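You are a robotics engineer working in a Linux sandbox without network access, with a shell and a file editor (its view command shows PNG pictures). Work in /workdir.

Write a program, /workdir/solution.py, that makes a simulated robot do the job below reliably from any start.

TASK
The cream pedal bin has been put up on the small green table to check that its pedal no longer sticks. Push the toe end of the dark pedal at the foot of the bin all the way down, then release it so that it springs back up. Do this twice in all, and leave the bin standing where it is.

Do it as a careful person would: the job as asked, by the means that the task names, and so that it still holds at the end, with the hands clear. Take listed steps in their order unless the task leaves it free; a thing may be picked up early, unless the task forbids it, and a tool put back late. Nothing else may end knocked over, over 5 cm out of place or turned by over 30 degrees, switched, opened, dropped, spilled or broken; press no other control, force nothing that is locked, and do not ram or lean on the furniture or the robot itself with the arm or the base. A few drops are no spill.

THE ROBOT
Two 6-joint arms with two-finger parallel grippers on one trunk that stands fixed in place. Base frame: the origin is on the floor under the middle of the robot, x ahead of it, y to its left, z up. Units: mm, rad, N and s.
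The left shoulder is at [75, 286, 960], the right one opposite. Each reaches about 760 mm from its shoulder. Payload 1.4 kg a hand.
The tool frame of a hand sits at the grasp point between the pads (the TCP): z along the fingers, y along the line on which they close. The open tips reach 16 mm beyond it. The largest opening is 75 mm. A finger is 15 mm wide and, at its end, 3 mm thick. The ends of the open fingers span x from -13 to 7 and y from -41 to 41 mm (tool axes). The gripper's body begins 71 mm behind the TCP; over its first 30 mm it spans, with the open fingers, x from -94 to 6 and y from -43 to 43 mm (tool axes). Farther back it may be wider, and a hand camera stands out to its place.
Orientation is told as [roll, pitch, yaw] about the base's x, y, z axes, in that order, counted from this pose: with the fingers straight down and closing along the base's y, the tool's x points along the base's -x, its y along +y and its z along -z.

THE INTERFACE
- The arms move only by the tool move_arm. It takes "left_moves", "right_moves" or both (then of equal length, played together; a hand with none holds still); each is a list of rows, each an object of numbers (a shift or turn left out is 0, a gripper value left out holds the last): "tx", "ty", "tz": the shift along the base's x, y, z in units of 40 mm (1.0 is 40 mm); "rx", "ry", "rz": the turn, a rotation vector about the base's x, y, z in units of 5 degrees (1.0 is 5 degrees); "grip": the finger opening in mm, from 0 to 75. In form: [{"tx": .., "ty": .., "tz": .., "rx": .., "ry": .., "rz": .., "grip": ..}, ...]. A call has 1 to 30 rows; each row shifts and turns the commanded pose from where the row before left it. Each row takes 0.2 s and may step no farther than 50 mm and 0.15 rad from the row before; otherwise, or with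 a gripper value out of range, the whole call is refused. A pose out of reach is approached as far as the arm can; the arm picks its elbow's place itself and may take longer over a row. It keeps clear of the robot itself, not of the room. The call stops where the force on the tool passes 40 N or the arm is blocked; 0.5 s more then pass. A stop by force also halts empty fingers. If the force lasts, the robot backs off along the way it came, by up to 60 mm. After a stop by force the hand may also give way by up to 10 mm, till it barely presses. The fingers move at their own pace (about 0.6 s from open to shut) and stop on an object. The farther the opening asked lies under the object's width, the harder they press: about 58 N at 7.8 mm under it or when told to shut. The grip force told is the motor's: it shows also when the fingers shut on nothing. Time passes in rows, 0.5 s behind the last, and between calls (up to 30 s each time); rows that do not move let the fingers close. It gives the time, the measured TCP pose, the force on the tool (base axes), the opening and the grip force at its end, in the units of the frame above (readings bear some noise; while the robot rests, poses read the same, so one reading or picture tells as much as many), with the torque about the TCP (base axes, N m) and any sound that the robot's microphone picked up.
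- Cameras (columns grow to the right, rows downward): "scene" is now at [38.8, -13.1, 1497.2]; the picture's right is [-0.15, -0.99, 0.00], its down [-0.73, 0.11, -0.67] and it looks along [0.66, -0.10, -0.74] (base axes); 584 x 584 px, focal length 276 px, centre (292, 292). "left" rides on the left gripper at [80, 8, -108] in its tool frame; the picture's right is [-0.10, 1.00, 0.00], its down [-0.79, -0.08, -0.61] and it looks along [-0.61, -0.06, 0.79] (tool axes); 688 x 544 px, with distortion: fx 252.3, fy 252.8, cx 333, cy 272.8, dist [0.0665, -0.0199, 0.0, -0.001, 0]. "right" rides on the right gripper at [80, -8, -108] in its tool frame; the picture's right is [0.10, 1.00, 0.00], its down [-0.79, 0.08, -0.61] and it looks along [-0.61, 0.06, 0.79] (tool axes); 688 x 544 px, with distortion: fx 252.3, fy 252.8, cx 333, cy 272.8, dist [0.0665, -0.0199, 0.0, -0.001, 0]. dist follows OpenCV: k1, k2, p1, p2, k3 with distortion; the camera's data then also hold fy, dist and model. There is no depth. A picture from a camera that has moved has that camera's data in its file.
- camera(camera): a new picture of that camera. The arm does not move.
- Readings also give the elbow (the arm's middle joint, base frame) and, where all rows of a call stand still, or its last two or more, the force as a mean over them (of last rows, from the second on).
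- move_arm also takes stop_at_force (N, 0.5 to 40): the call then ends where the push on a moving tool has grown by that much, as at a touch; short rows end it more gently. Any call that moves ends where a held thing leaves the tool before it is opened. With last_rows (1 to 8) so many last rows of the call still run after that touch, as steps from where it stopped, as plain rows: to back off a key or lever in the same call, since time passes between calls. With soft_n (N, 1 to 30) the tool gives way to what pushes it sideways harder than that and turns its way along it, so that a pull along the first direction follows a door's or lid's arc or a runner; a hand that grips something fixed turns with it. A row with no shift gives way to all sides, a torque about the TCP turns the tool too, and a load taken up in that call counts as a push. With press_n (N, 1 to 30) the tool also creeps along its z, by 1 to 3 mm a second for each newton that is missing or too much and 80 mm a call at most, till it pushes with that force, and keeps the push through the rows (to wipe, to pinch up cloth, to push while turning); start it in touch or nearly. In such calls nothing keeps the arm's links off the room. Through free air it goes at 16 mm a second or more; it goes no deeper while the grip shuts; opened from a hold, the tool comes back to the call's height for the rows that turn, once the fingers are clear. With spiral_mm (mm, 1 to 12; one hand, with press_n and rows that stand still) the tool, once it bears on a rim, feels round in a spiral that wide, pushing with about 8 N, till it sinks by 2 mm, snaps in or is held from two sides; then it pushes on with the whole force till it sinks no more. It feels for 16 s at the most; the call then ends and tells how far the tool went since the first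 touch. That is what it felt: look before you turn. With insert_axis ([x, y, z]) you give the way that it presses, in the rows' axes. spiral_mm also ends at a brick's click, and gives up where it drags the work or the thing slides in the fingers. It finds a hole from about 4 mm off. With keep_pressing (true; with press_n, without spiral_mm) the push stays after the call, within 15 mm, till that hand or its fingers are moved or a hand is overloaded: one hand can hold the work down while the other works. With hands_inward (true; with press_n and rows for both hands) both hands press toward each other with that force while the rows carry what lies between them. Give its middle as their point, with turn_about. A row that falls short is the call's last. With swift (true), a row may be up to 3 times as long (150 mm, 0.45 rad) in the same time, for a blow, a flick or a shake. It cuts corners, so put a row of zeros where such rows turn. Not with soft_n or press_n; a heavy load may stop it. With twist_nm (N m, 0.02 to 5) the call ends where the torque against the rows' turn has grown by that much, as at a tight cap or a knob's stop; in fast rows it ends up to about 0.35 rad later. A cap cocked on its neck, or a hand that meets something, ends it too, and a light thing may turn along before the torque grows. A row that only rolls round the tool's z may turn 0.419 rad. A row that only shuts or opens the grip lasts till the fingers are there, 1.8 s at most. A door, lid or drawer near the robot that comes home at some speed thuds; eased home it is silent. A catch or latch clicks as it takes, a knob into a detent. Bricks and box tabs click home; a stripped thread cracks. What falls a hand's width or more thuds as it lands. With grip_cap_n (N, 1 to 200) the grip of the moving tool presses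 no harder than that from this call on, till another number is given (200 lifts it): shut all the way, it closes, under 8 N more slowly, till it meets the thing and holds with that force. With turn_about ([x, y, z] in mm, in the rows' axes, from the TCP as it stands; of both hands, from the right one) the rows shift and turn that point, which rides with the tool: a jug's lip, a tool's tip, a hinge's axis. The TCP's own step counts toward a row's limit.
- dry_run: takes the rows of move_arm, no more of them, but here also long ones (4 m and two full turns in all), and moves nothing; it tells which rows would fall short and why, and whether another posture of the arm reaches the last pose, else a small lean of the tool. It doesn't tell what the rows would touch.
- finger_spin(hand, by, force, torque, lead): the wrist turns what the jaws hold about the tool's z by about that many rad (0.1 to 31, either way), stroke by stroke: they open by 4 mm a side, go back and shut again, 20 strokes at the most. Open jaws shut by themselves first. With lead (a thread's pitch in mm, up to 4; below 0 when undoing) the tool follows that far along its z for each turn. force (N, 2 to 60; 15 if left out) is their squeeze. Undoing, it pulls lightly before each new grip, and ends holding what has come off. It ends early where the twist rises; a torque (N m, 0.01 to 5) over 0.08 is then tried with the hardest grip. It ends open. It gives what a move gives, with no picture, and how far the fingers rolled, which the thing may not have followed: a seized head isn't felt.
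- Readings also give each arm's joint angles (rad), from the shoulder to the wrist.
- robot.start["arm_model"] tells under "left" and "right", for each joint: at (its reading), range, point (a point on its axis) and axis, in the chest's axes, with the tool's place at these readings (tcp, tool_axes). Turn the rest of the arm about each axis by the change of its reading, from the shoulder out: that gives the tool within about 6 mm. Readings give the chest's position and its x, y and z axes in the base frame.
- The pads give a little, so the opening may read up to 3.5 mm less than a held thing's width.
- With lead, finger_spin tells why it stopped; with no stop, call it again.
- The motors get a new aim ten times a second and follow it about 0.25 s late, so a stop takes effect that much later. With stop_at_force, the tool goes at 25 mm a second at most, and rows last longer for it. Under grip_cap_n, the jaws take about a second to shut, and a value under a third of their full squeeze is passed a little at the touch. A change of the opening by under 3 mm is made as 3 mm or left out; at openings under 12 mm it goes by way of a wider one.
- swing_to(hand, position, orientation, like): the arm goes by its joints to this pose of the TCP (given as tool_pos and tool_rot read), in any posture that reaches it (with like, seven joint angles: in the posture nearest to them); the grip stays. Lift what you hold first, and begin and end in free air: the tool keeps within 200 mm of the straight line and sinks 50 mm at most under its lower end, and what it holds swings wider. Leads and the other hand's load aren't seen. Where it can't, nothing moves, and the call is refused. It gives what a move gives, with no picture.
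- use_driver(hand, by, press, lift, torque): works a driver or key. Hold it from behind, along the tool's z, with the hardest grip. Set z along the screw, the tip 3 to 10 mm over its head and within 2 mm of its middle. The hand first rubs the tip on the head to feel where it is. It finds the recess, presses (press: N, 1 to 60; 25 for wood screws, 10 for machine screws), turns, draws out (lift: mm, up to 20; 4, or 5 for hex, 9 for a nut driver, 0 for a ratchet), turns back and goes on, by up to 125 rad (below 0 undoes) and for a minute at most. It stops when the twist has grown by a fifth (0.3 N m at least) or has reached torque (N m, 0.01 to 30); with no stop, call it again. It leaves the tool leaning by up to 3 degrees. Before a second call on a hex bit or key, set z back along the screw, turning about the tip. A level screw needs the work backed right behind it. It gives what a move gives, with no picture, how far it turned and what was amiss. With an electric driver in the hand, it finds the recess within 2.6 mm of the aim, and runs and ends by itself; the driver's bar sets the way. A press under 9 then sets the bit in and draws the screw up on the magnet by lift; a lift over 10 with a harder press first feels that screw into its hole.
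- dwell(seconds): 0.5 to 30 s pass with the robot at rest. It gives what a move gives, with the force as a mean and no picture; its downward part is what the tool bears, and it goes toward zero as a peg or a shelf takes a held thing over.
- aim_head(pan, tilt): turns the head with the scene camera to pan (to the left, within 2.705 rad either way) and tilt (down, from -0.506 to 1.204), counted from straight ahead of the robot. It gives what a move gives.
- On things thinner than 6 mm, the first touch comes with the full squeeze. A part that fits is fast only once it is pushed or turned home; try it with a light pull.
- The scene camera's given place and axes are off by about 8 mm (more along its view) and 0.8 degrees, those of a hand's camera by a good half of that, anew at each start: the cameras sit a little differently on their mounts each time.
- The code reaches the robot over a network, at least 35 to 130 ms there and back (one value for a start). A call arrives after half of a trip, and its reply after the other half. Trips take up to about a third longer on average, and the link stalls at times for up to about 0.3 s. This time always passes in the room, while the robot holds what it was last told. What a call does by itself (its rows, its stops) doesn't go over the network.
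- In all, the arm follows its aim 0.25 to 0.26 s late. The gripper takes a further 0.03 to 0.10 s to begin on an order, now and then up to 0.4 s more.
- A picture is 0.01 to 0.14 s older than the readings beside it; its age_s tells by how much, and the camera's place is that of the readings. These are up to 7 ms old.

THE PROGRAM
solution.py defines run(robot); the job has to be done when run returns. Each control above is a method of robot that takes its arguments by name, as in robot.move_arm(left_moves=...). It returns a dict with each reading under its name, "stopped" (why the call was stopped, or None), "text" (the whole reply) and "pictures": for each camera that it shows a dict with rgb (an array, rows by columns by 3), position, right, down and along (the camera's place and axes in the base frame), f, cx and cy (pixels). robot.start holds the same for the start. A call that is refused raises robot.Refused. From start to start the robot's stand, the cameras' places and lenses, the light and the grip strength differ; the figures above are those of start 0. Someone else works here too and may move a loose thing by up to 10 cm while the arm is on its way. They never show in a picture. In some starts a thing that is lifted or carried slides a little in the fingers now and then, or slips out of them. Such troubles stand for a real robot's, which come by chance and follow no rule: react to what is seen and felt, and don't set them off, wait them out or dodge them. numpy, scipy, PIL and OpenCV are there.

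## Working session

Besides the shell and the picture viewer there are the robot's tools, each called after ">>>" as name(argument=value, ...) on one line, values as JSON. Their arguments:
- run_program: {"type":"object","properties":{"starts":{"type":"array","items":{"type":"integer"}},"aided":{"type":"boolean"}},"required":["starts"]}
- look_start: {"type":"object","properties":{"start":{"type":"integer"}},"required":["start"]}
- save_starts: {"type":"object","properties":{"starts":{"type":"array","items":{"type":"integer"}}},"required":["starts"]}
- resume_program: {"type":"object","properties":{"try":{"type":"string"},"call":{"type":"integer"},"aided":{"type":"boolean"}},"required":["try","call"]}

Start 0 reads:
time: 0.0
left_tool_pos: [263.2, 70.0, 1005.9]
left_tool_rot: [-0.011, 0.0, -0.001]
left_contact_force: [0.9, 1.0, 0.6]
left_wrist_torque: [-0.03, 0.04, 0.0]
left_grip_width: 75.0
left_grasp_force: 0.1
left_joint angles: [0.747, 0.251, 0.0, 1.438, 1.445, 1.564, 0.744]
left_elbow: [122.9, 242.1, 1216.1]
right_tool_pos: [294.4, -154.8, 1004.9]
right_tool_rot: [0.002, 0.003, 0.003]
right_contact_force: [0.4, 0.4, -0.1]
right_wrist_torque: [0.01, 0.0, -0.01]
right_grip_width: 75.0
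right_grasp_force: 0.2
right_joint angles: [0.478, 0.166, 0.0, 1.548, 1.431, 1.567, 0.475]
right_elbow: [115.9, -270.9, 1219.9]
chest position: [-0.1, -0.0, 960.1]
chest axes: [[1.0, 0.0, 0.0], [0.0, 1.0, 0.0], [0.0, 0.0, 1.0]]
head pan, tilt: [-0.154, 0.836]
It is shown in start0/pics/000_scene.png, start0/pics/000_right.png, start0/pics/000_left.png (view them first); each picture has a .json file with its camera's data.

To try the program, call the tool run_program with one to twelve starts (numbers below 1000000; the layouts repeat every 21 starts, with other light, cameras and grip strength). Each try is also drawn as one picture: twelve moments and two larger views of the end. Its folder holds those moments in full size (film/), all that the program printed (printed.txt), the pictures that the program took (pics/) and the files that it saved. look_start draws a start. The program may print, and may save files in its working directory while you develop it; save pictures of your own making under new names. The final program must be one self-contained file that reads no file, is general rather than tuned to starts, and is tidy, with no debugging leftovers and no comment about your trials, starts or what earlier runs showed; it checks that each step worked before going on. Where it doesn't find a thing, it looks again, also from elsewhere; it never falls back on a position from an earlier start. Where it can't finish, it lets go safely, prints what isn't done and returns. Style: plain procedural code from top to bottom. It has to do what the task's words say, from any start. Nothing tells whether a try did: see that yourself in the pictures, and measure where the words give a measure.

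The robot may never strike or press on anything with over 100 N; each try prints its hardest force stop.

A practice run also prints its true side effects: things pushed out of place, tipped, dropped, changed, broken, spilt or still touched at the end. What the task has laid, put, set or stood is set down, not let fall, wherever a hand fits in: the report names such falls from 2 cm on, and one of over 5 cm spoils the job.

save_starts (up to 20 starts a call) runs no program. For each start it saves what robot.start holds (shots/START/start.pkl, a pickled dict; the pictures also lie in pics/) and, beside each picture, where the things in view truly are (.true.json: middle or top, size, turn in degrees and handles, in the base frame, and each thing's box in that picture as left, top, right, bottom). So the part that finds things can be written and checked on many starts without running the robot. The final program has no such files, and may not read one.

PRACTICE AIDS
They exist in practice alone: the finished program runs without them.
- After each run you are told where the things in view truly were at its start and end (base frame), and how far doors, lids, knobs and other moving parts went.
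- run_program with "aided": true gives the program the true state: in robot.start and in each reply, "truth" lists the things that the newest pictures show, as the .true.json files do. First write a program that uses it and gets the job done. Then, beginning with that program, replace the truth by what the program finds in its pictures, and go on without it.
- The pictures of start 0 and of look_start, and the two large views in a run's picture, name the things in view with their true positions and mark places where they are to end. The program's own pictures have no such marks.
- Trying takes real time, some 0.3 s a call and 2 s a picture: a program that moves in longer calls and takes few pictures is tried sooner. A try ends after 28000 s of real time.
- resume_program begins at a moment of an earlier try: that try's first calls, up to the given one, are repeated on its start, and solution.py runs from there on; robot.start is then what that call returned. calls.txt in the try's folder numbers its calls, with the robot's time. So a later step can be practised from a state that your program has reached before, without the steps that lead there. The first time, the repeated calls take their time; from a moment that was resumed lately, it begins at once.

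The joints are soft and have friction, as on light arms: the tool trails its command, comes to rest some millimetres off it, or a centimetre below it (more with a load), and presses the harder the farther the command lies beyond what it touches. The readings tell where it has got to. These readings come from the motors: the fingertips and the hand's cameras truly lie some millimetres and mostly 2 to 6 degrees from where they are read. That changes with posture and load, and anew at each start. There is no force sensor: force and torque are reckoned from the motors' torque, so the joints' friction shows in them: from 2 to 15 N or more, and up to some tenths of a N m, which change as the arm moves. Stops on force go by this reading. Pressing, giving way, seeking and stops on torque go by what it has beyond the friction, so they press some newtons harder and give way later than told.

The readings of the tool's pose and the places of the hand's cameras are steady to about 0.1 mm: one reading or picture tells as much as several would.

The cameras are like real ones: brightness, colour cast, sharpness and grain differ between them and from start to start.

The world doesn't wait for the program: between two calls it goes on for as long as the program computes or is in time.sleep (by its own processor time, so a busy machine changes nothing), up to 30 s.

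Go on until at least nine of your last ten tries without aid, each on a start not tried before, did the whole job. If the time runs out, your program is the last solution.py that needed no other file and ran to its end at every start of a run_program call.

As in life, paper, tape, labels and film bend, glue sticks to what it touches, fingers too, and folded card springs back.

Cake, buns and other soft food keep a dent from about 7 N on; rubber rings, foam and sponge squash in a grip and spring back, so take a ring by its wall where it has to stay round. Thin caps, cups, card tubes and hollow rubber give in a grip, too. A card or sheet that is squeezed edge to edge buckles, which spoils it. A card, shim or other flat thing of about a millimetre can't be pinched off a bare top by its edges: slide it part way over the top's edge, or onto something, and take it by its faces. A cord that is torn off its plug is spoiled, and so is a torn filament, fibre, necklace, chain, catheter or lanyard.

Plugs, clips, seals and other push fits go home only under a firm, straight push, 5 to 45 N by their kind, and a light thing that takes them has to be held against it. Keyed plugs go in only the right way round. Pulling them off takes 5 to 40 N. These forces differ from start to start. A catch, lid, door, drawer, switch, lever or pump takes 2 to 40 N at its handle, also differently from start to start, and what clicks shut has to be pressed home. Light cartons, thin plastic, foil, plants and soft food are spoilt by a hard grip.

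```bash
cd /workdir; ls -laR . | head -50; cat start0/pics/*.json
```

```text
.:
total 16
drwxr-xr-x  4 agent agent 4096 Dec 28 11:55 .
drwxr-xr-x 22 root  root  4096 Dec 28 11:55 ..
drwxr-xr-x  2 agent agent 4096 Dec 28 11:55 pics
drwxr-xr-x  3 agent agent 4096 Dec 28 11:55 start0

./pics:
total 8
drwxr-xr-x 2 agent agent 4096 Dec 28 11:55 .
drwxr-xr-x 4 agent agent 4096 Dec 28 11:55 ..

./start0:
total 12
drwxr-xr-x 3 agent agent 4096 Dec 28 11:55 .
drwxr-xr-x 4 agent agent 4096 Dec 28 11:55 ..
drwxr-xr-x 2 agent agent 4096 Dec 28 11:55 pics

./start0/pics:
total 1452
drwxr-xr-x 2 agent agent   4096 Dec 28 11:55 .
drwxr-xr-x 3 agent agent   4096 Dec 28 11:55 ..
-rw-r--r-- 1 agent agent    268 Jan  1  1970 000_left.json
-rw-r--r-- 1 agent agent 499894 Jan  1  1970 000_left.png
-rw-r--r-- 1 agent agent    272 Jan  1  1970 000_right.json
-rw-r--r-- 1 agent agent 532592 Jan  1  1970 000_right.png
-rw-r--r-- 1 agent agent    196 Jan  1  1970 000_scene.json
-rw-r--r-- 1 agent agent 425281 Jan  1  1970 000_scene.png
{"position": [182.9, 78.5, 1113.8], "right": [0.0998, 0.995, -0.01], "down": [0.7864, -0.0727, 0.6134], "along": [0.6095, -0.069, -0.7898], "f": 252.3, "cx": 333.0, "cy": 272.8, "fy": 252.8, "dist": [0.0665, -0.0199, 0.0, -0.001, 0], "model": "radial", "age_s": 0.013}{"position": [214.5, -163.5, 1112.5], "right": [-0.1011, 0.9949, 0.0028], "down": [0.7894, 0.0784, 0.6089], "along": [0.6055, 0.0638, -0.7933], "f": 252.3, "cx": 333.0, "cy": 272.8, "fy": 252.8, "dist": [0.0665, -0.0199, 0.0, -0.001, 0], "model": "radial", "age_s": 0.027}{"position": [38.8, -13.1, 1497.2], "right": [-0.1528, -0.9883, 0.0], "down": [-0.7335, 0.1134, -0.6702], "along": [0.6624, -0.1024, -0.7422], "f": 276.0, "cx": 292.0, "cy": 292.0, "age_s": 0.043}
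```

View /workdir/start0/pics/000_scene.png

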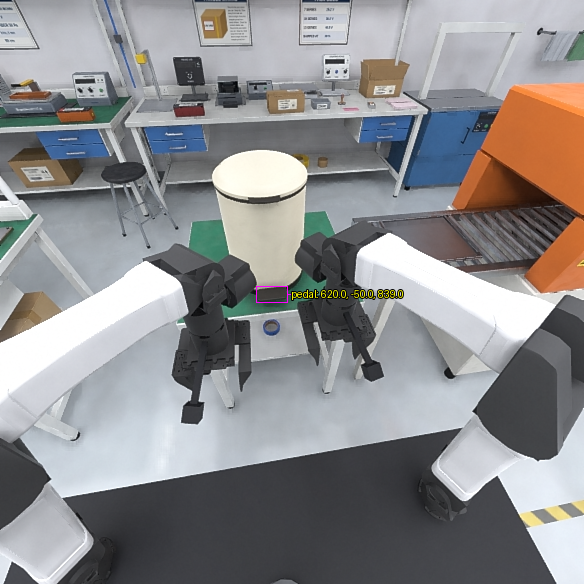

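View /workdir/start0/pics/000_right.png

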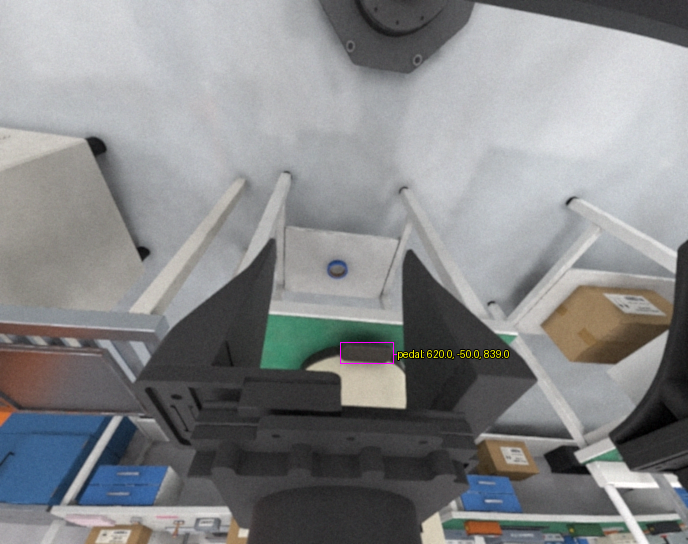

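View /workdir/start0/pics/000_left.png

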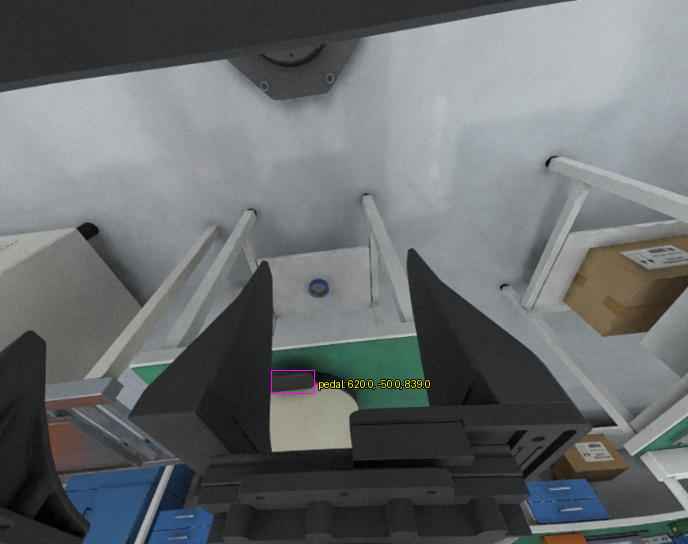

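>>> save_starts(starts=[0,1,2,3,4,5,6,7,8,9,10,11,12,13,14,15,16,17,18,19])

```text
shots/0: start.pkl, pics/000_scene.true.json, pics/000_right.true.json, pics/000_left.true.json
shots/1: start.pkl, pics/000_scene.true.json, pics/000_right.true.json, pics/000_left.true.json
shots/2: start.pkl, pics/000_scene.true.json, pics/000_right.true.json, pics/000_left.true.json
shots/3: start.pkl, pics/000_scene.true.json, pics/000_right.true.json, pics/000_left.true.json
shots/4: start.pkl, pics/000_scene.true.json, pics/000_right.true.json, pics/000_left.true.json
shots/5: start.pkl, pics/000_scene.true.json, pics/000_right.true.json, pics/000_left.true.json
shots/6: start.pkl, pics/000_scene.true.json, pics/000_right.true.json, pics/000_left.true.json
shots/7: start.pkl, pics/000_scene.true.json, pics/000_right.true.json, pics/000_left.true.json
shots/8: start.pkl, pics/000_scene.true.json, pics/000_right.true.json, pics/000_left.true.json
shots/9: start.pkl, pics/000_scene.true.json, pics/000_right.true.json, pics/000_left.true.json
shots/10: start.pkl, pics/000_scene.true.json, pics/000_right.true.json, pics/000_left.true.json
shots/11: start.pkl, pics/000_scene.true.json, pics/000_right.true.json, pics/000_left.true.json
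shots/12: start.pkl, pics/000_scene.true.json, pics/000_right.true.json, pics/000_left.true.json
shots/13: start.pkl, pics/000_scene.true.json, pics/000_right.true.json, pics/000_left.true.json
shots/14: start.pkl, pics/000_scene.true.json, pics/000_right.true.json, pics/000_left.true.json
shots/15: start.pkl, pics/000_scene.true.json, pics/000_right.true.json, pics/000_left.true.json
shots/16: start.pkl, pics/000_scene.true.json, pics/000_right.true.json, pics/000_left.true.json
shots/17: start.pkl, pics/000_scene.true.json, pics/000_right.true.json, pics/000_left.true.json
shots/18: start.pkl, pics/000_scene.true.json, pics/000_right.true.json, pics/000_left.true.json
shots/19: start.pkl, pics/000_scene.true.json, pics/000_right.true.json, pics/000_left.true.json
```

```bash
cd /workdir; ls -R shots | head -30; cat shots/0/pics/*.true.json; python -c "
import pickle
d=pickle.load(open('shots/0/start.pkl','rb'))
for k,v in d.items():
    if k!='pictures': print(k,repr(v))
print({k:list(v) for k,v in d['pictures'].items()})
"; nproc; python -V; python -c "import cv2,scipy,numpy;print(cv2.__version__,scipy.__version__,numpy.__version__)"
```

```text
shots:
0
1
10
11
12
13
14
15
16
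17
18
19
2
3
4
5
6
7
8
9

shots/0:
pics
start.pkl

shots/0/pics:
000_left.json
000_left.png
000_left.true.json
{"time_s": 0.0, "things": [{"name": "pedal", "centre": [620.0, -50.0, 839.0], "handles": [[617.0, -50.0, 844.0]], "moves": "turns", "axis": [0.0, -1.0, 0.0], "pivot": [865.0, -50.0, 836.0], "now": -0.0, "shut_open": [0.0, 6.0], "box": [271, 370, 314, 393]}]}{"time_s": 0.0, "things": [{"name": "pedal", "centre": [620.0, -50.0, 839.0], "handles": [[617.0, -50.0, 844.0]], "moves": "turns", "axis": [0.0, -1.0, 0.0], "pivot": [865.0, -50.0, 836.0], "now": -0.0, "shut_open": [0.0, 6.0], "box": [340, 342, 393, 363]}]}{"time_s": 0.0, "things": [{"name": "pedal", "centre": [620.0, -50.0, 839.0], "handles": [[617.0, -50.0, 844.0]], "moves": "turns", "axis": [0.0, -1.0, 0.0], "pivot": [865.0, -50.0, 836.0], "now": -0.0, "shut_open": [0.0, 6.0], "box": [256, 286, 287, 302]}]}stopped None
text 'time: 0.0\nleft_tool_pos: [263.2, 70.0, 1005.9]\nleft_tool_rot: [-0.011, 0.0, -0.001]\nleft_contact_force: [0.9, 1.0, 0.6]\nleft_wrist_torque: [-0.03, 0.04, 0.0]\nleft_grip_width: 75.0\nleft_grasp_force: 0.1\nleft_joint angles: [0.747, 0.251, 0.0, 1.438, 1.445, 1.564, 0.744]\nleft_elbow: [122.9, 242.1, 1216.1]\nright_tool_pos: [294.4, -154.8, 1004.9]\nright_tool_rot: [0.002, 0.003, 0.003]\nright_contact_force: [0.4, 0.4, -0.1]\nright_wrist_torque: [0.01, 0.0, -0.01]\nright_grip_width: 75.0\nright_grasp_force: 0.2\nright_joint angles: [0.478, 0.166, 0.0, 1.548, 1.431, 1.567, 0.475]\nright_elbow: [115.9, -270.9, 1219.9]\nchest position: [-0.1, -0.0, 960.1]\nchest axes: [[1.0, 0.0, 0.0], [0.0, 1.0, 0.0], [0.0, 0.0, 1.0]]\nhead pan, tilt: [-0.154, 0.836]'
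time 0.0
left_tool_pos [263.2, 70.0, 1005.9]
left_tool_rot [-0.011, 0.0, -0.001]
left_contact_force [0.9, 1.0, 0.6]
left_wrist_torque [-0.03, 0.04, 0.0]
left_grip_width 75.0
left_grasp_force 0.1
left_joint angles [0.747, 0.251, 0.0, 1.438, 1.445, 1.564, 0.744]
left_elbow [122.9, 242.1, 1216.1]
right_tool_pos [294.4, -154.8, 1004.9]
right_tool_rot [0.002, 0.003, 0.003]
right_contact_force [0.4, 0.4, -0.1]
right_wrist_torque [0.01, 0.0, -0.01]
right_grip_width 75.0
right_grasp_force 0.2
right_joint angles [0.478, 0.166, 0.0, 1.548, 1.431, 1.567, 0.475]
right_elbow [115.9, -270.9, 1219.9]
chest position [-0.1, -0.0, 960.1]
chest axes [[1.0, 0.0, 0.0], [0.0, 1.0, 0.0], [0.0, 0.0, 1.0]]
head pan, tilt [-0.154, 0.836]
arm_model {'left': {'at': [0.7463, 0.2515, 0.0, 1.43798, 1.44461, 1.56364, 0.74403], 'range': [[-2.58309, 3.01942], [-1.53589, 2.05949], [0.0, 0.0], [0.03491, 3.05433], [-1.53589, 1.53589], [0.03491, 3.10669], [-2.05949, 2.05949]], 'point': [[60.0, 300.0, -40.9], [74.7, 286.4, 0.0], [74.7, 286.4, 0.0], [122.9, 241.8, 255.7], [306.7, 71.8, 286.3], [336.1, 44.6, 212.6], [307.2, 71.1, 177.0]], 'axis': [[0.0, 0.0, -1.0], [0.679, 0.7342, 0.0], [0.0, 0.0, 0.0], [0.679, 0.7342, 0.0], [0.679, 0.7342, 0.0], [0.7342, -0.6789, 0.0077], [-0.0008, 0.0104, 0.9999]], 'slides': [False, False, False, False, False, False, False], 'tcp': [263.3, 69.8, 46.0], 'tool_axes': [[-1.0, 0.0023, -0.0009], [0.0023, 0.9999, -0.0104], [0.0008, -0.0104, -0.9999]]}, 'right': {'at': [0.47839, 0.16581, 0.0, 1.54741, 1.43065, 1.56696, 0.47508], 'range': [[-2.58309, 3.01942], [-1.53589, 2.05949], [0.0, 0.0], [0.03491, 3.05433], [-1.53589, 1.53589], [0.03491, 3.10669], [-2.05949, 2.05949]], 'point': [[60.0, -300.0, -40.9], [77.7, -290.8, 0.0], [77.7, -290.8, 0.0], [116.4, -270.7, 260.4], [339.3, -155.1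, 285.0], [374.2, -137.0, 210.9], [339.0, -155.2, 175.7]], 'axis': [[0.0, 0.0, 1.0], [-0.4604, 0.8877, 0.0], [0.0, 0.0, 0.0], [-0.4604, 0.8877, 0.0], [-0.4604, 0.8877, 0.0], [-0.8877, -0.4604, 0.0023], [-0.0038, 0.0023, -1.0]], 'slides': [False, False, False, False, False, False, False], 'tcp': [294.5, -155.0, 44.9], 'tool_axes': [[-1.0, -0.0033, 0.0038], [-0.0033, 1.0, 0.0023], [-0.0038, 0.0023, -1.0]]}}
{'scene': ['position', 'right', 'down', 'along', 'f', 'cx', 'cy', 'age_s', 'rgb'], 'right': ['position', 'right', 'down', 'along', 'f', 'cx', 'cy', 'fy', 'dist', 'model', 'age_s', 'rgb'], 'left': ['position', 'right', 'down', 'along', 'f', 'cx', 'cy', 'fy', 'dist', 'model', 'age_s', 'rgb']}
2
Python 3.13.15
4.12.0 1.16.1 2.3.5
```

>>> save_starts(starts=[20,21,22,23,24,25,26,27,28,29,30,31,32,33,34,35,36,37,38,39])

```text
shots/20: start.pkl, pics/000_scene.true.json, pics/000_right.true.json, pics/000_left.true.json
shots/21: start.pkl, pics/000_scene.true.json, pics/000_right.true.json, pics/000_left.true.json
shots/22: start.pkl, pics/000_scene.true.json, pics/000_right.true.json, pics/000_left.true.json
shots/23: start.pkl, pics/000_scene.true.json, pics/000_right.true.json, pics/000_left.true.json
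shots/24: start.pkl, pics/000_scene.true.json, pics/000_right.true.json, pics/000_left.true.json
shots/25: start.pkl, pics/000_scene.true.json, pics/000_right.true.json, pics/000_left.true.json
shots/26: start.pkl, pics/000_scene.true.json, pics/000_right.true.json, pics/000_left.true.json
shots/27: start.pkl, pics/000_scene.true.json, pics/000_right.true.json, pics/000_left.true.json
shots/28: start.pkl, pics/000_scene.true.json, pics/000_right.true.json, pics/000_left.true.json
shots/29: start.pkl, pics/000_scene.true.json, pics/000_right.true.json, pics/000_left.true.json
shots/30: start.pkl, pics/000_scene.true.json, pics/000_right.true.json, pics/000_left.true.json
shots/31: start.pkl, pics/000_scene.true.json, pics/000_right.true.json, pics/000_left.true.json
shots/32: start.pkl, pics/000_scene.true.json, pics/000_right.true.json, pics/000_left.true.json
shots/33: start.pkl, pics/000_scene.true.json, pics/000_right.true.json, pics/000_left.true.json
shots/34: start.pkl, pics/000_scene.true.json, pics/000_right.true.json, pics/000_left.true.json
shots/35: start.pkl, pics/000_scene.true.json, pics/000_right.true.json, pics/000_left.true.json
shots/36: start.pkl, pics/000_scene.true.json, pics/000_right.true.json, pics/000_left.true.json
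shots/37: start.pkl, pics/000_scene.true.json, pics/000_right.true.json, pics/000_left.true.json
shots/38: start.pkl, pics/000_scene.true.json, pics/000_right.true.json, pics/000_left.true.json
shots/39: start.pkl, pics/000_scene.true.json, pics/000_right.true.json, pics/000_left.true.json
```

```bash
cd /workdir; cat > sheet.py <<'E'
import pickle,json,sys,numpy as np,cv2
ims=[]
for s in range(21):
    try: d=pickle.load(open(f'shots/{s}/start.pkl','rb'))
    except: continue
    t=json.load(open(f'shots/{s}/pics/000_scene.true.json'))['things']
    print(s,t,d['head pan, tilt'],d['pictures']['scene']['position'],d['pictures']['scene']['f'],d['left_tool_pos'],d['right_tool_pos'],d['chest position'])
    im=d['pictures']['scene']['rgb'][60:400,100:480].copy()
    cv2.putText(im,str(s),(5,25),0,1,(255,0,0),2)
    ims.append(im)
while len(ims)%4: ims.append(ims[0]*0)
rows=[np.hstack(ims[i:i+4]) for i in range(0,len(ims),4)]
cv2.imwrite('sheet_a.png',np.vstack(rows[:3])[...,::-1])
cv2.imwrite('sheet_b.png',np.vstack(rows[3:])[...,::-1])
E
python sheet.py
```

```text
0 [{'name': 'pedal', 'centre': [620.0, -50.0, 839.0], 'handles': [[617.0, -50.0, 844.0]], 'moves': 'turns', 'axis': [0.0, -1.0, 0.0], 'pivot': [865.0, -50.0, 836.0], 'now': -0.0, 'shut_open': [0.0, 6.0], 'box': [256, 286, 287, 302]}] [-0.154, 0.836] [  38.8  -13.1 1497.2] 276.0 [263.2, 70.0, 1005.9] [294.4, -154.8, 1004.9] [-0.1, -0.0, 960.1]
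1 [{'name': 'pedal', 'centre': [570.0, 0.0, 839.0], 'handles': [[567.0, 0.0, 844.0]], 'moves': 'turns', 'axis': [0.0, -1.0, 0.0], 'pivot': [815.0, 0.0, 836.0], 'now': -0.0, 'shut_open': [0.0, 6.0], 'box': [251, 351, 280, 366]}] [-0.143, 0.661] [  47.7  -13.4 1512.9] 240.5 [258.1, 87.2, 1005.6] [303.1, -136.5, 1005.0] [-0.1, 0.1, 960.1]
2 [{'name': 'pedal', 'centre': [620.0, 0.0, 839.0], 'handles': [[617.0, 0.0, 844.0]], 'moves': 'turns', 'axis': [0.0, -1.0, 0.0], 'pivot': [865.0, 0.0, 836.0], 'now': -0.0, 'shut_open': [0.0, 6.0], 'box': [270, 281, 295, 292]}] [-0.066, 0.88] [  37.1   -5.4 1493.5] 225.3 [259.6, 87.7, 1005.3] [303.1, -137.5, 1005.3] [0.1, -0.1, 959.9]
3 [{'name': 'pedal', 'centre': [620.0, -50.0, 839.0], 'handles': [[617.0, -50.0, 844.0]], 'moves': 'turns', 'axis': [0.0, -1.0, 0.0], 'pivot': [865.0, -50.0, 836.0], 'now': -0.0, 'shut_open': [0.0, 6.0], 'box': [271, 248, 300, 263]}] [-0.117, 0.974] [  30.6   -9.  1485.9] 262.3 [260.2, 85.3, 1005.5] [303.4, -137.5, 1005.3] [0.0, -0.1, 959.9]
4 [{'name': 'pedal', 'centre': [570.0, 0.0, 839.0], 'handles': [[567.0, 0.0, 844.0]], 'moves': 'turns', 'axis': [0.0, -1.0, 0.0], 'pivot': [815.0, 0.0, 836.0], 'now': -0.0, 'shut_open': [0.0, 6.0], 'box': [294, 239, 320, 252]}] [0.098, 1.068] [  23.9    6.9 1479. ] 219.2 [291.4, 159.3, 1005.3] [299.1, -146.7, 1006.2] [0.1, 0.0, 959.8]
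5 [{'name': 'pedal', 'centre': [620.0, 0.0, 839.0], 'handles': [[617.0, 0.0, 844.0]], 'moves': 'turns', 'axis': [0.0, -1.0, 0.0], 'pivot': [865.0, 0.0, 836.0], 'now': -0.0, 'shut_open': [0.0, 6.0], 'box': [282, 247, 309, 260]}] [0.035, 0.981] [  30.6    2.6 1485.5] 243.9 [257.2, 91.7, 1006.1] [259.6, -84.7, 1005.5] [0.1, 0.1, 960.1]
6 [{'name': 'pedal', 'centre': [620.0, -50.0, 839.0], 'handles': [[617.0, -50.0, 844.0]], 'moves': 'turns', 'axis': [0.0, -1.0, 0.0], 'pivot': [865.0, -50.0, 836.0], 'now': -0.0, 'shut_open': [0.0, 6.0], 'box': [328, 314, 358, 330]}] [0.192, 0.757] [  42.6   17.2 1504.1] 263.2 [261.9, 75.0, 1006.0] [307.3, -127.3, 1005.4] [0.0, 0.0, 960.0]
7 [{'name': 'pedal', 'centre': [570.0, 0.0, 839.0], 'handles': [[567.0, 0.0, 844.0]], 'moves': 'turns', 'axis': [0.0, -1.0, 0.0], 'pivot': [815.0, 0.0, 836.0], 'now': -0.0, 'shut_open': [0.0, 6.0], 'box': [288, 256, 318, 271]}] [0.068, 0.995] [  29.5    5.2 1484.3] 266.9 [293.7, 160.9, 1005.3] [304.9, -132.2, 1008.5] [-0.1, 0.0, 959.9]
8 [{'name': 'pedal', 'centre': [620.0, 0.0, 839.0], 'handles': [[617.0, 0.0, 844.0]], 'moves': 'turns', 'axis': [0.0, -1.0, 0.0], 'pivot': [865.0, 0.0, 836.0], 'now': -0.0, 'shut_open': [0.0, 6.0], 'box': [337, 238, 370, 256]}] [0.293, 1.03] [  24.    21.2 1481.7] 276.9 [298.0, 149.0, 1005.9] [257.3, -92.4, 1005.5] [-0.2, 0.0, 960.2]
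9 [{'name': 'pedal', 'centre': [620.0, -50.0, 839.0], 'handles': [[617.0, -50.0, 844.0]], 'moves': 'turns', 'axis': [0.0, -1.0, 0.0], 'pivot': [865.0, -50.0, 836.0], 'now': -0.0, 'shut_open': [0.0, 6.0], 'box': [297, 257, 327, 270]}] [0.024, 0.934] [  33.8    2.  1489.1] 274.6 [261.1, 77.6, 1004.6] [280.6, -180.2, 1005.1] [0.1, -0.1, 959.9]
10 [{'name': 'pedal', 'centre': [570.0, 0.0, 839.0], 'handles': [[567.0, 0.0, 844.0]], 'moves': 'turns', 'axis': [0.0, -1.0, 0.0], 'pivot': [815.0, 0.0, 836.0], 'now': -0.0, 'shut_open': [0.0, 6.0], 'box': [257, 257, 286, 272]}] [-0.105, 0.99] [  29.7   -7.9 1484.8] 254.8 [305.4, 137.3, 1005.5] [296.5, -150.7, 1005.5] [0.1, -0.1, 960.0]
11 [{'name': 'pedal', 'centre': [620.0, 0.0, 839.0], 'handles': [[617.0, 0.0, 844.0]], 'moves': 'turns', 'axis': [0.0, -1.0, 0.0], 'pivot': [865.0, 0.0, 836.0], 'now': -0.0, 'shut_open': [0.0, 6.0], 'box': [217, 342, 247, 360]}] [-0.297, 0.654] [  44.8  -27.7 1513.8] 250.3 [307.9, 125.7, 1006.0] [303.9, -139.2, 1005.3] [0.1, -0.1, 960.0]
12 [{'name': 'pedal', 'centre': [570.0, 0.0, 839.0], 'handles': [[567.0, 0.0, 844.0]], 'moves': 'turns', 'axis': [0.0, -1.0, 0.0], 'pivot': [815.0, 0.0, 836.0], 'now': -0.0, 'shut_open': [0.0, 6.0], 'box': [332, 219, 361, 237]}] [0.349, 1.164] [  12.9   21.5 1472.6] 227.9 [253.8, 101.6, 1026.2] [299.3, -145.8, 1005.1] [-0.1, -0.0, 960.0]
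13 [{'name': 'pedal', 'centre': [620.0, 0.0, 839.0], 'handles': [[617.0, 0.0, 844.0]], 'moves': 'turns', 'axis': [0.0, -1.0, 0.0], 'pivot': [865.0, 0.0, 836.0], 'now': -0.0, 'shut_open': [0.0, 6.0], 'box': [209, 342, 233, 358]}] [-0.269, 0.689] [  44.1  -24.9 1510.3] 299.2 [242.8, 125.2, 1031.7] [257.6, -93.4, 1005.1] [-0.2, 0.1, 960.1]
14 [{'name': 'pedal', 'centre': [570.0, 0.0, 839.0], 'handles': [[567.0, 0.0, 844.0]], 'moves': 'turns', 'axis': [0.0, -1.0, 0.0], 'pivot': [815.0, 0.0, 836.0], 'now': -0.0, 'shut_open': [0.0, 6.0], 'box': [316, 263, 344, 278]}, {'name': 'pedal bin', 'centre': [720.0, 0.0, 972.0], 'size': [250.0, 250.0, 345.0], 'yaw': -90.0, 'tilt': 0, 'foot_top_z': [800.0, 1145.0], 'box': [303, 163, 396, 272]}] [0.223, 0.984] [  28.5   17.  1485.1] 230.2 [309.6, 124.2, 1005.7] [305.3, -137.8, 1005.8] [0.0, 0.1, 960.0]
15 [{'name': 'pedal', 'centre': [620.0, 0.0, 839.0], 'handles': [[617.0, 0.0, 844.0]], 'moves': 'turns', 'axis': [0.0, -1.0, 0.0], 'pivot': [865.0, 0.0, 836.0], 'now': -0.0, 'shut_open': [0.0, 6.0], 'box': [276, 253, 306, 267]}] [-0.007, 0.948] [ 3.290e+01 -6.000e-01  1.488e+03] 272.5 [305.8, 129.6, 1005.6] [293.8, -156.3, 1005.0] [0.3, -0.0, 960.1]
16 [{'name': 'pedal', 'centre': [570.0, 0.0, 839.0], 'handles': [[567.0, 0.0, 844.0]], 'moves': 'turns', 'axis': [0.0, -1.0, 0.0], 'pivot': [815.0, 0.0, 836.0], 'now': -0.0, 'shut_open': [0.0, 6.0], 'box': [268, 266, 294, 279]}] [-0.07, 0.967] [  31.4   -5.4 1486.5] 224.4 [301.3, 142.3, 1005.5] [301.8, -149.4, 1008.7] [0.1, -0.1, 960.1]
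17 [{'name': 'pedal', 'centre': [620.0, 0.0, 839.0], 'handles': [[617.0, 0.0, 844.0]], 'moves': 'turns', 'axis': [0.0, -1.0, 0.0], 'pivot': [865.0, 0.0, 836.0], 'now': -0.0, 'shut_open': [0.0, 6.0], 'box': [276, 284, 304, 296]}] [-0.005, 0.846] [ 3.9300e+01 -5.0000e-01  1.4962e+03] 257.1 [310.6, 126.7, 1005.7] [259.4, -84.9, 1005.2] [-0.0, -0.0, 960.0]
18 [{'name': 'pedal', 'centre': [620.0, 0.0, 839.0], 'handles': [[617.0, 0.0, 844.0]], 'moves': 'turns', 'axis': [0.0, -1.0, 0.0], 'pivot': [865.0, 0.0, 836.0], 'now': -0.0, 'shut_open': [0.0, 6.0], 'box': [329, 350, 352, 366]}] [0.225, 0.656] [  46.4   21.2 1513.5] 279.3 [257.8, 92.0, 1005.4] [256.3, -92.1, 1005.4] [0.1, -0.1, 959.9]
19 [{'name': 'pedal', 'centre': [620.0, 0.0, 839.0], 'handles': [[617.0, 0.0, 844.0]], 'moves': 'turns', 'axis': [0.0, -1.0, 0.0], 'pivot': [865.0, 0.0, 836.0], 'now': -0.0, 'shut_open': [0.0, 6.0], 'box': [336, 220, 371, 240]}] [0.25, 1.045] [  23.8   17.7 1480.6] 302.9 [257.2, 94.7, 1005.6] [258.1, -90.0, 1005.4] [0.2, -0.0, 959.9]
20 [{'name': 'pedal', 'centre': [620.0, 0.0, 839.0], 'handles': [[617.0, 0.0, 844.0]], 'moves': 'turns', 'axis': [0.0, -1.0, 0.0], 'pivot': [865.0, 0.0, 836.0], 'now': -0.0, 'shut_open': [0.0, 6.0], 'box': [236, 260, 262, 274]}] [-0.236, 0.956] [  30.2  -18.2 1487.4] 226.0 [291.9, 159.6, 1005.5] [260.1, -83.3, 1005.7] [0.1, 0.1, 960.0]
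```

View /workdir/sheet_a.png

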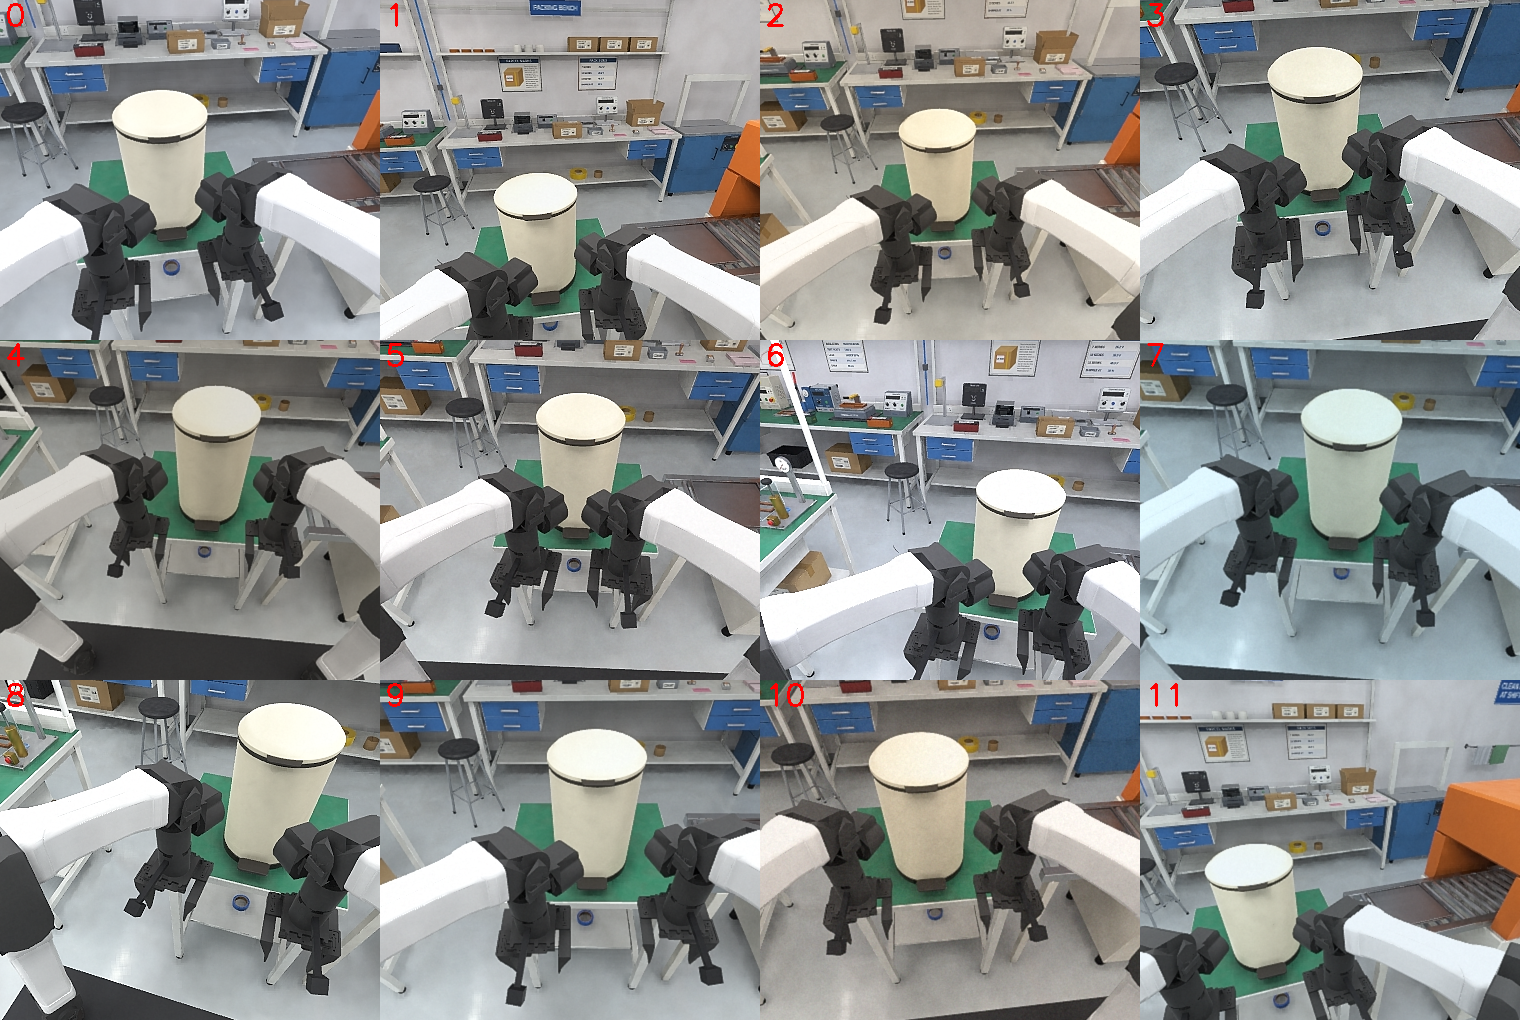

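View /workdir/sheet_b.png

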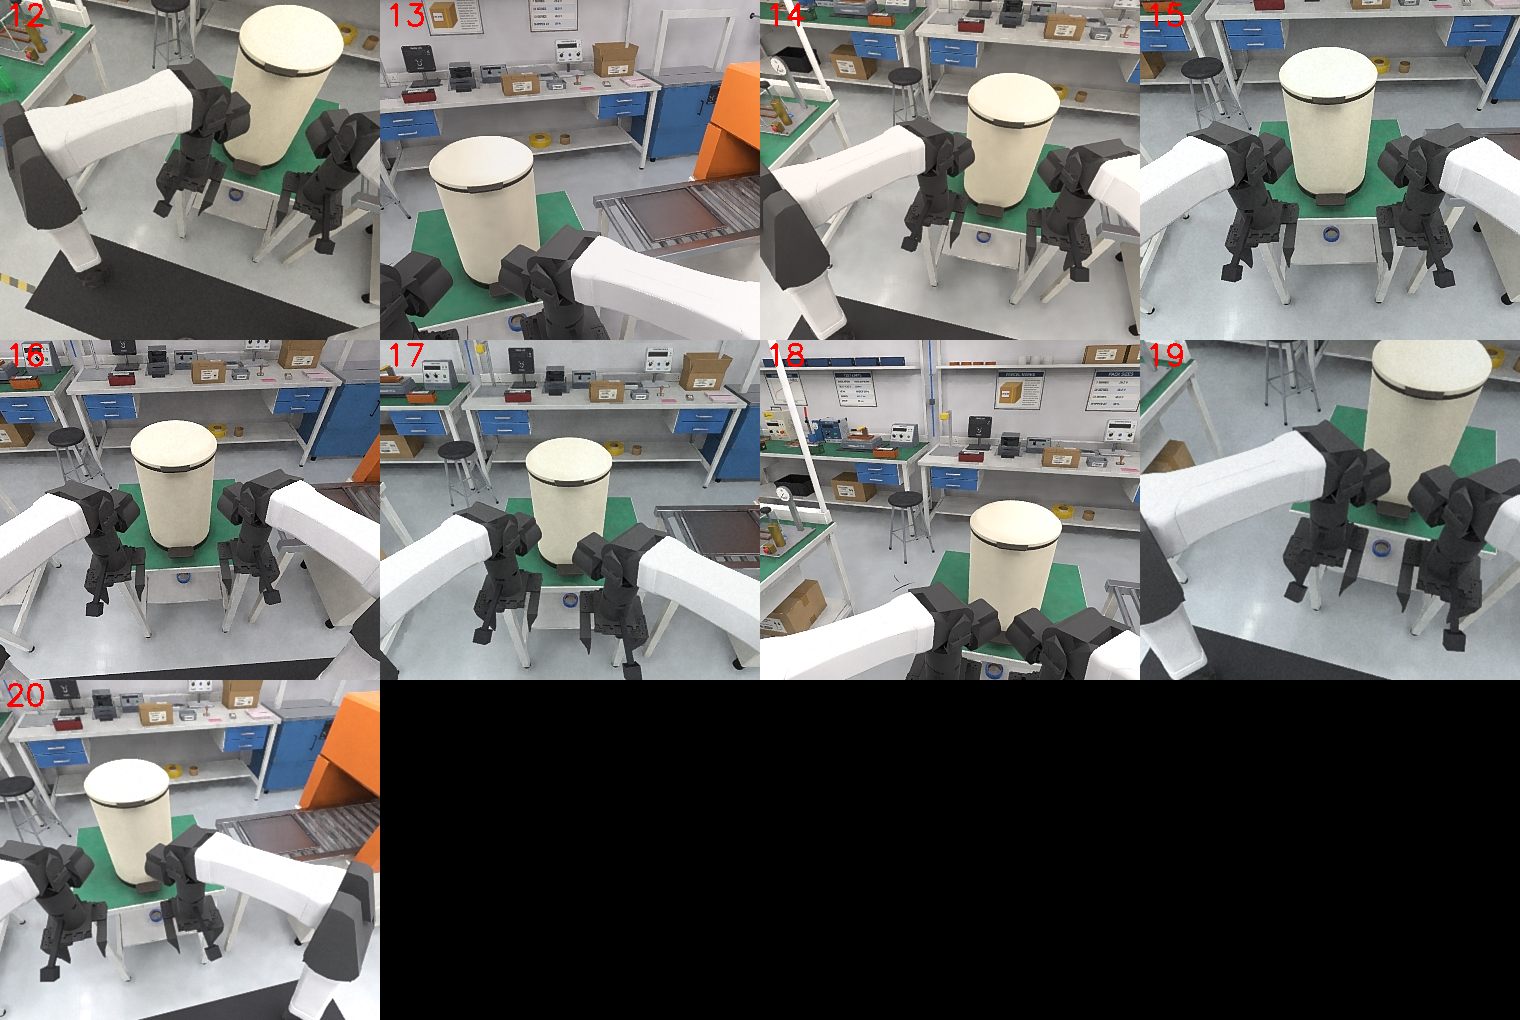

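```bash
cd /workdir; python - <<'E'
import pickle,json,numpy as np,cv2
ims=[]
for s in (8,15,7,14):
    d=pickle.load(open(f'shots/{s}/start.pkl','rb'))
    t=json.load(open(f'shots/{s}/pics/000_scene.true.json'))['things'][0]['box']
    cx,cy=(t[0]+t[2])//2,(t[1]+t[3])//2
    im=d['pictures']['scene']['rgb'][cy-60:cy+40,cx-60:cx+60]
    ims.append(cv2.resize(im,None,fx=6,fy=6,interpolation=cv2.INTER_CUBIC))
cv2.imwrite('z.png',np.vstack([np.hstack(ims[:2]),np.hstack(ims[2:])])[...,::-1])
for s in range(40):
  for c in ('scene','left','right'):
    t=json.load(open(f'shots/{s}/pics/000_{c}.true.json'))['things']
    for q in t:
        if q['name']!='pedal': print(s,c,q)
        elif s>20 and c=='scene': print(s,q['centre'],q['axis'])
E
```

```text
14 scene {'name': 'pedal bin', 'centre': [720.0, 0.0, 972.0], 'size': [250.0, 250.0, 345.0], 'yaw': -90.0, 'tilt': 0, 'foot_top_z': [800.0, 1145.0], 'box': [303, 163, 396, 272]}
14 left {'name': 'pedal bin', 'centre': [720.0, 0.0, 972.0], 'size': [250.0, 250.0, 345.0], 'yaw': -90.0, 'tilt': 0, 'foot_top_z': [800.0, 1145.0], 'box': [168, 327, 362, 566]}
14 right {'name': 'pedal bin', 'centre': [720.0, 0.0, 972.0], 'size': [250.0, 250.0, 345.0], 'yaw': -90.0, 'tilt': 0, 'foot_top_z': [800.0, 1145.0], 'box': [322, 343, 509, 565]}
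21 [620.0, -50.0, 839.0] [0.0, -1.0, 0.0]
22 [570.0, 0.0, 839.0] [0.0, -1.0, 0.0]
22 scene {'name': 'pedal bin', 'centre': [720.0, 0.0, 972.0], 'size': [250.0, 250.0, 345.0], 'yaw': -90.0, 'tilt': 0, 'foot_top_z': [800.0, 1145.0], 'box': [252, 123, 355, 248]}
22 left {'name': 'pedal bin', 'centre': [720.0, 0.0, 972.0], 'size': [250.0, 250.0, 345.0], 'yaw': -90.0, 'tilt': 0, 'foot_top_z': [800.0, 1145.0], 'box': [174, 333, 358, 566]}
22 right {'name': 'pedal bin', 'centre': [720.0, 0.0, 972.0], 'size': [250.0, 250.0, 345.0], 'yaw': -90.0, 'tilt': 0, 'foot_top_z': [800.0, 1145.0], 'box': [340, 321, 556, 565]}
23 [620.0, 0.0, 839.0] [0.0, -1.0, 0.0]
24 [620.0, -50.0, 839.0] [0.0, -1.0, 0.0]
25 [570.0, 0.0, 839.0] [0.0, -1.0, 0.0]
26 [620.0, 0.0, 839.0] [0.0, -1.0, 0.0]
27 [620.0, -50.0, 839.0] [0.0, -1.0, 0.0]
28 [570.0, 0.0, 839.0] [0.0, -1.0, 0.0]
29 [620.0, 0.0, 839.0] [0.0, -1.0, 0.0]
30 [620.0, -50.0, 839.0] [0.0, -1.0, 0.0]
31 [570.0, 0.0, 839.0] [0.0, -1.0, 0.0]
32 [620.0, 0.0, 839.0] [0.0, -1.0, 0.0]
33 [570.0, 0.0, 839.0] [0.0, -1.0, 0.0]
34 [620.0, 0.0, 839.0] [0.0, -1.0, 0.0]
35 [570.0, 0.0, 839.0] [0.0, -1.0, 0.0]
36 [620.0, 0.0, 839.0] [0.0, -1.0, 0.0]
37 [570.0, 0.0, 839.0] [0.0, -1.0, 0.0]
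38 [620.0, 0.0, 839.0] [0.0, -1.0, 0.0]
39 [620.0, 0.0, 839.0] [0.0, -1.0, 0.0]
```

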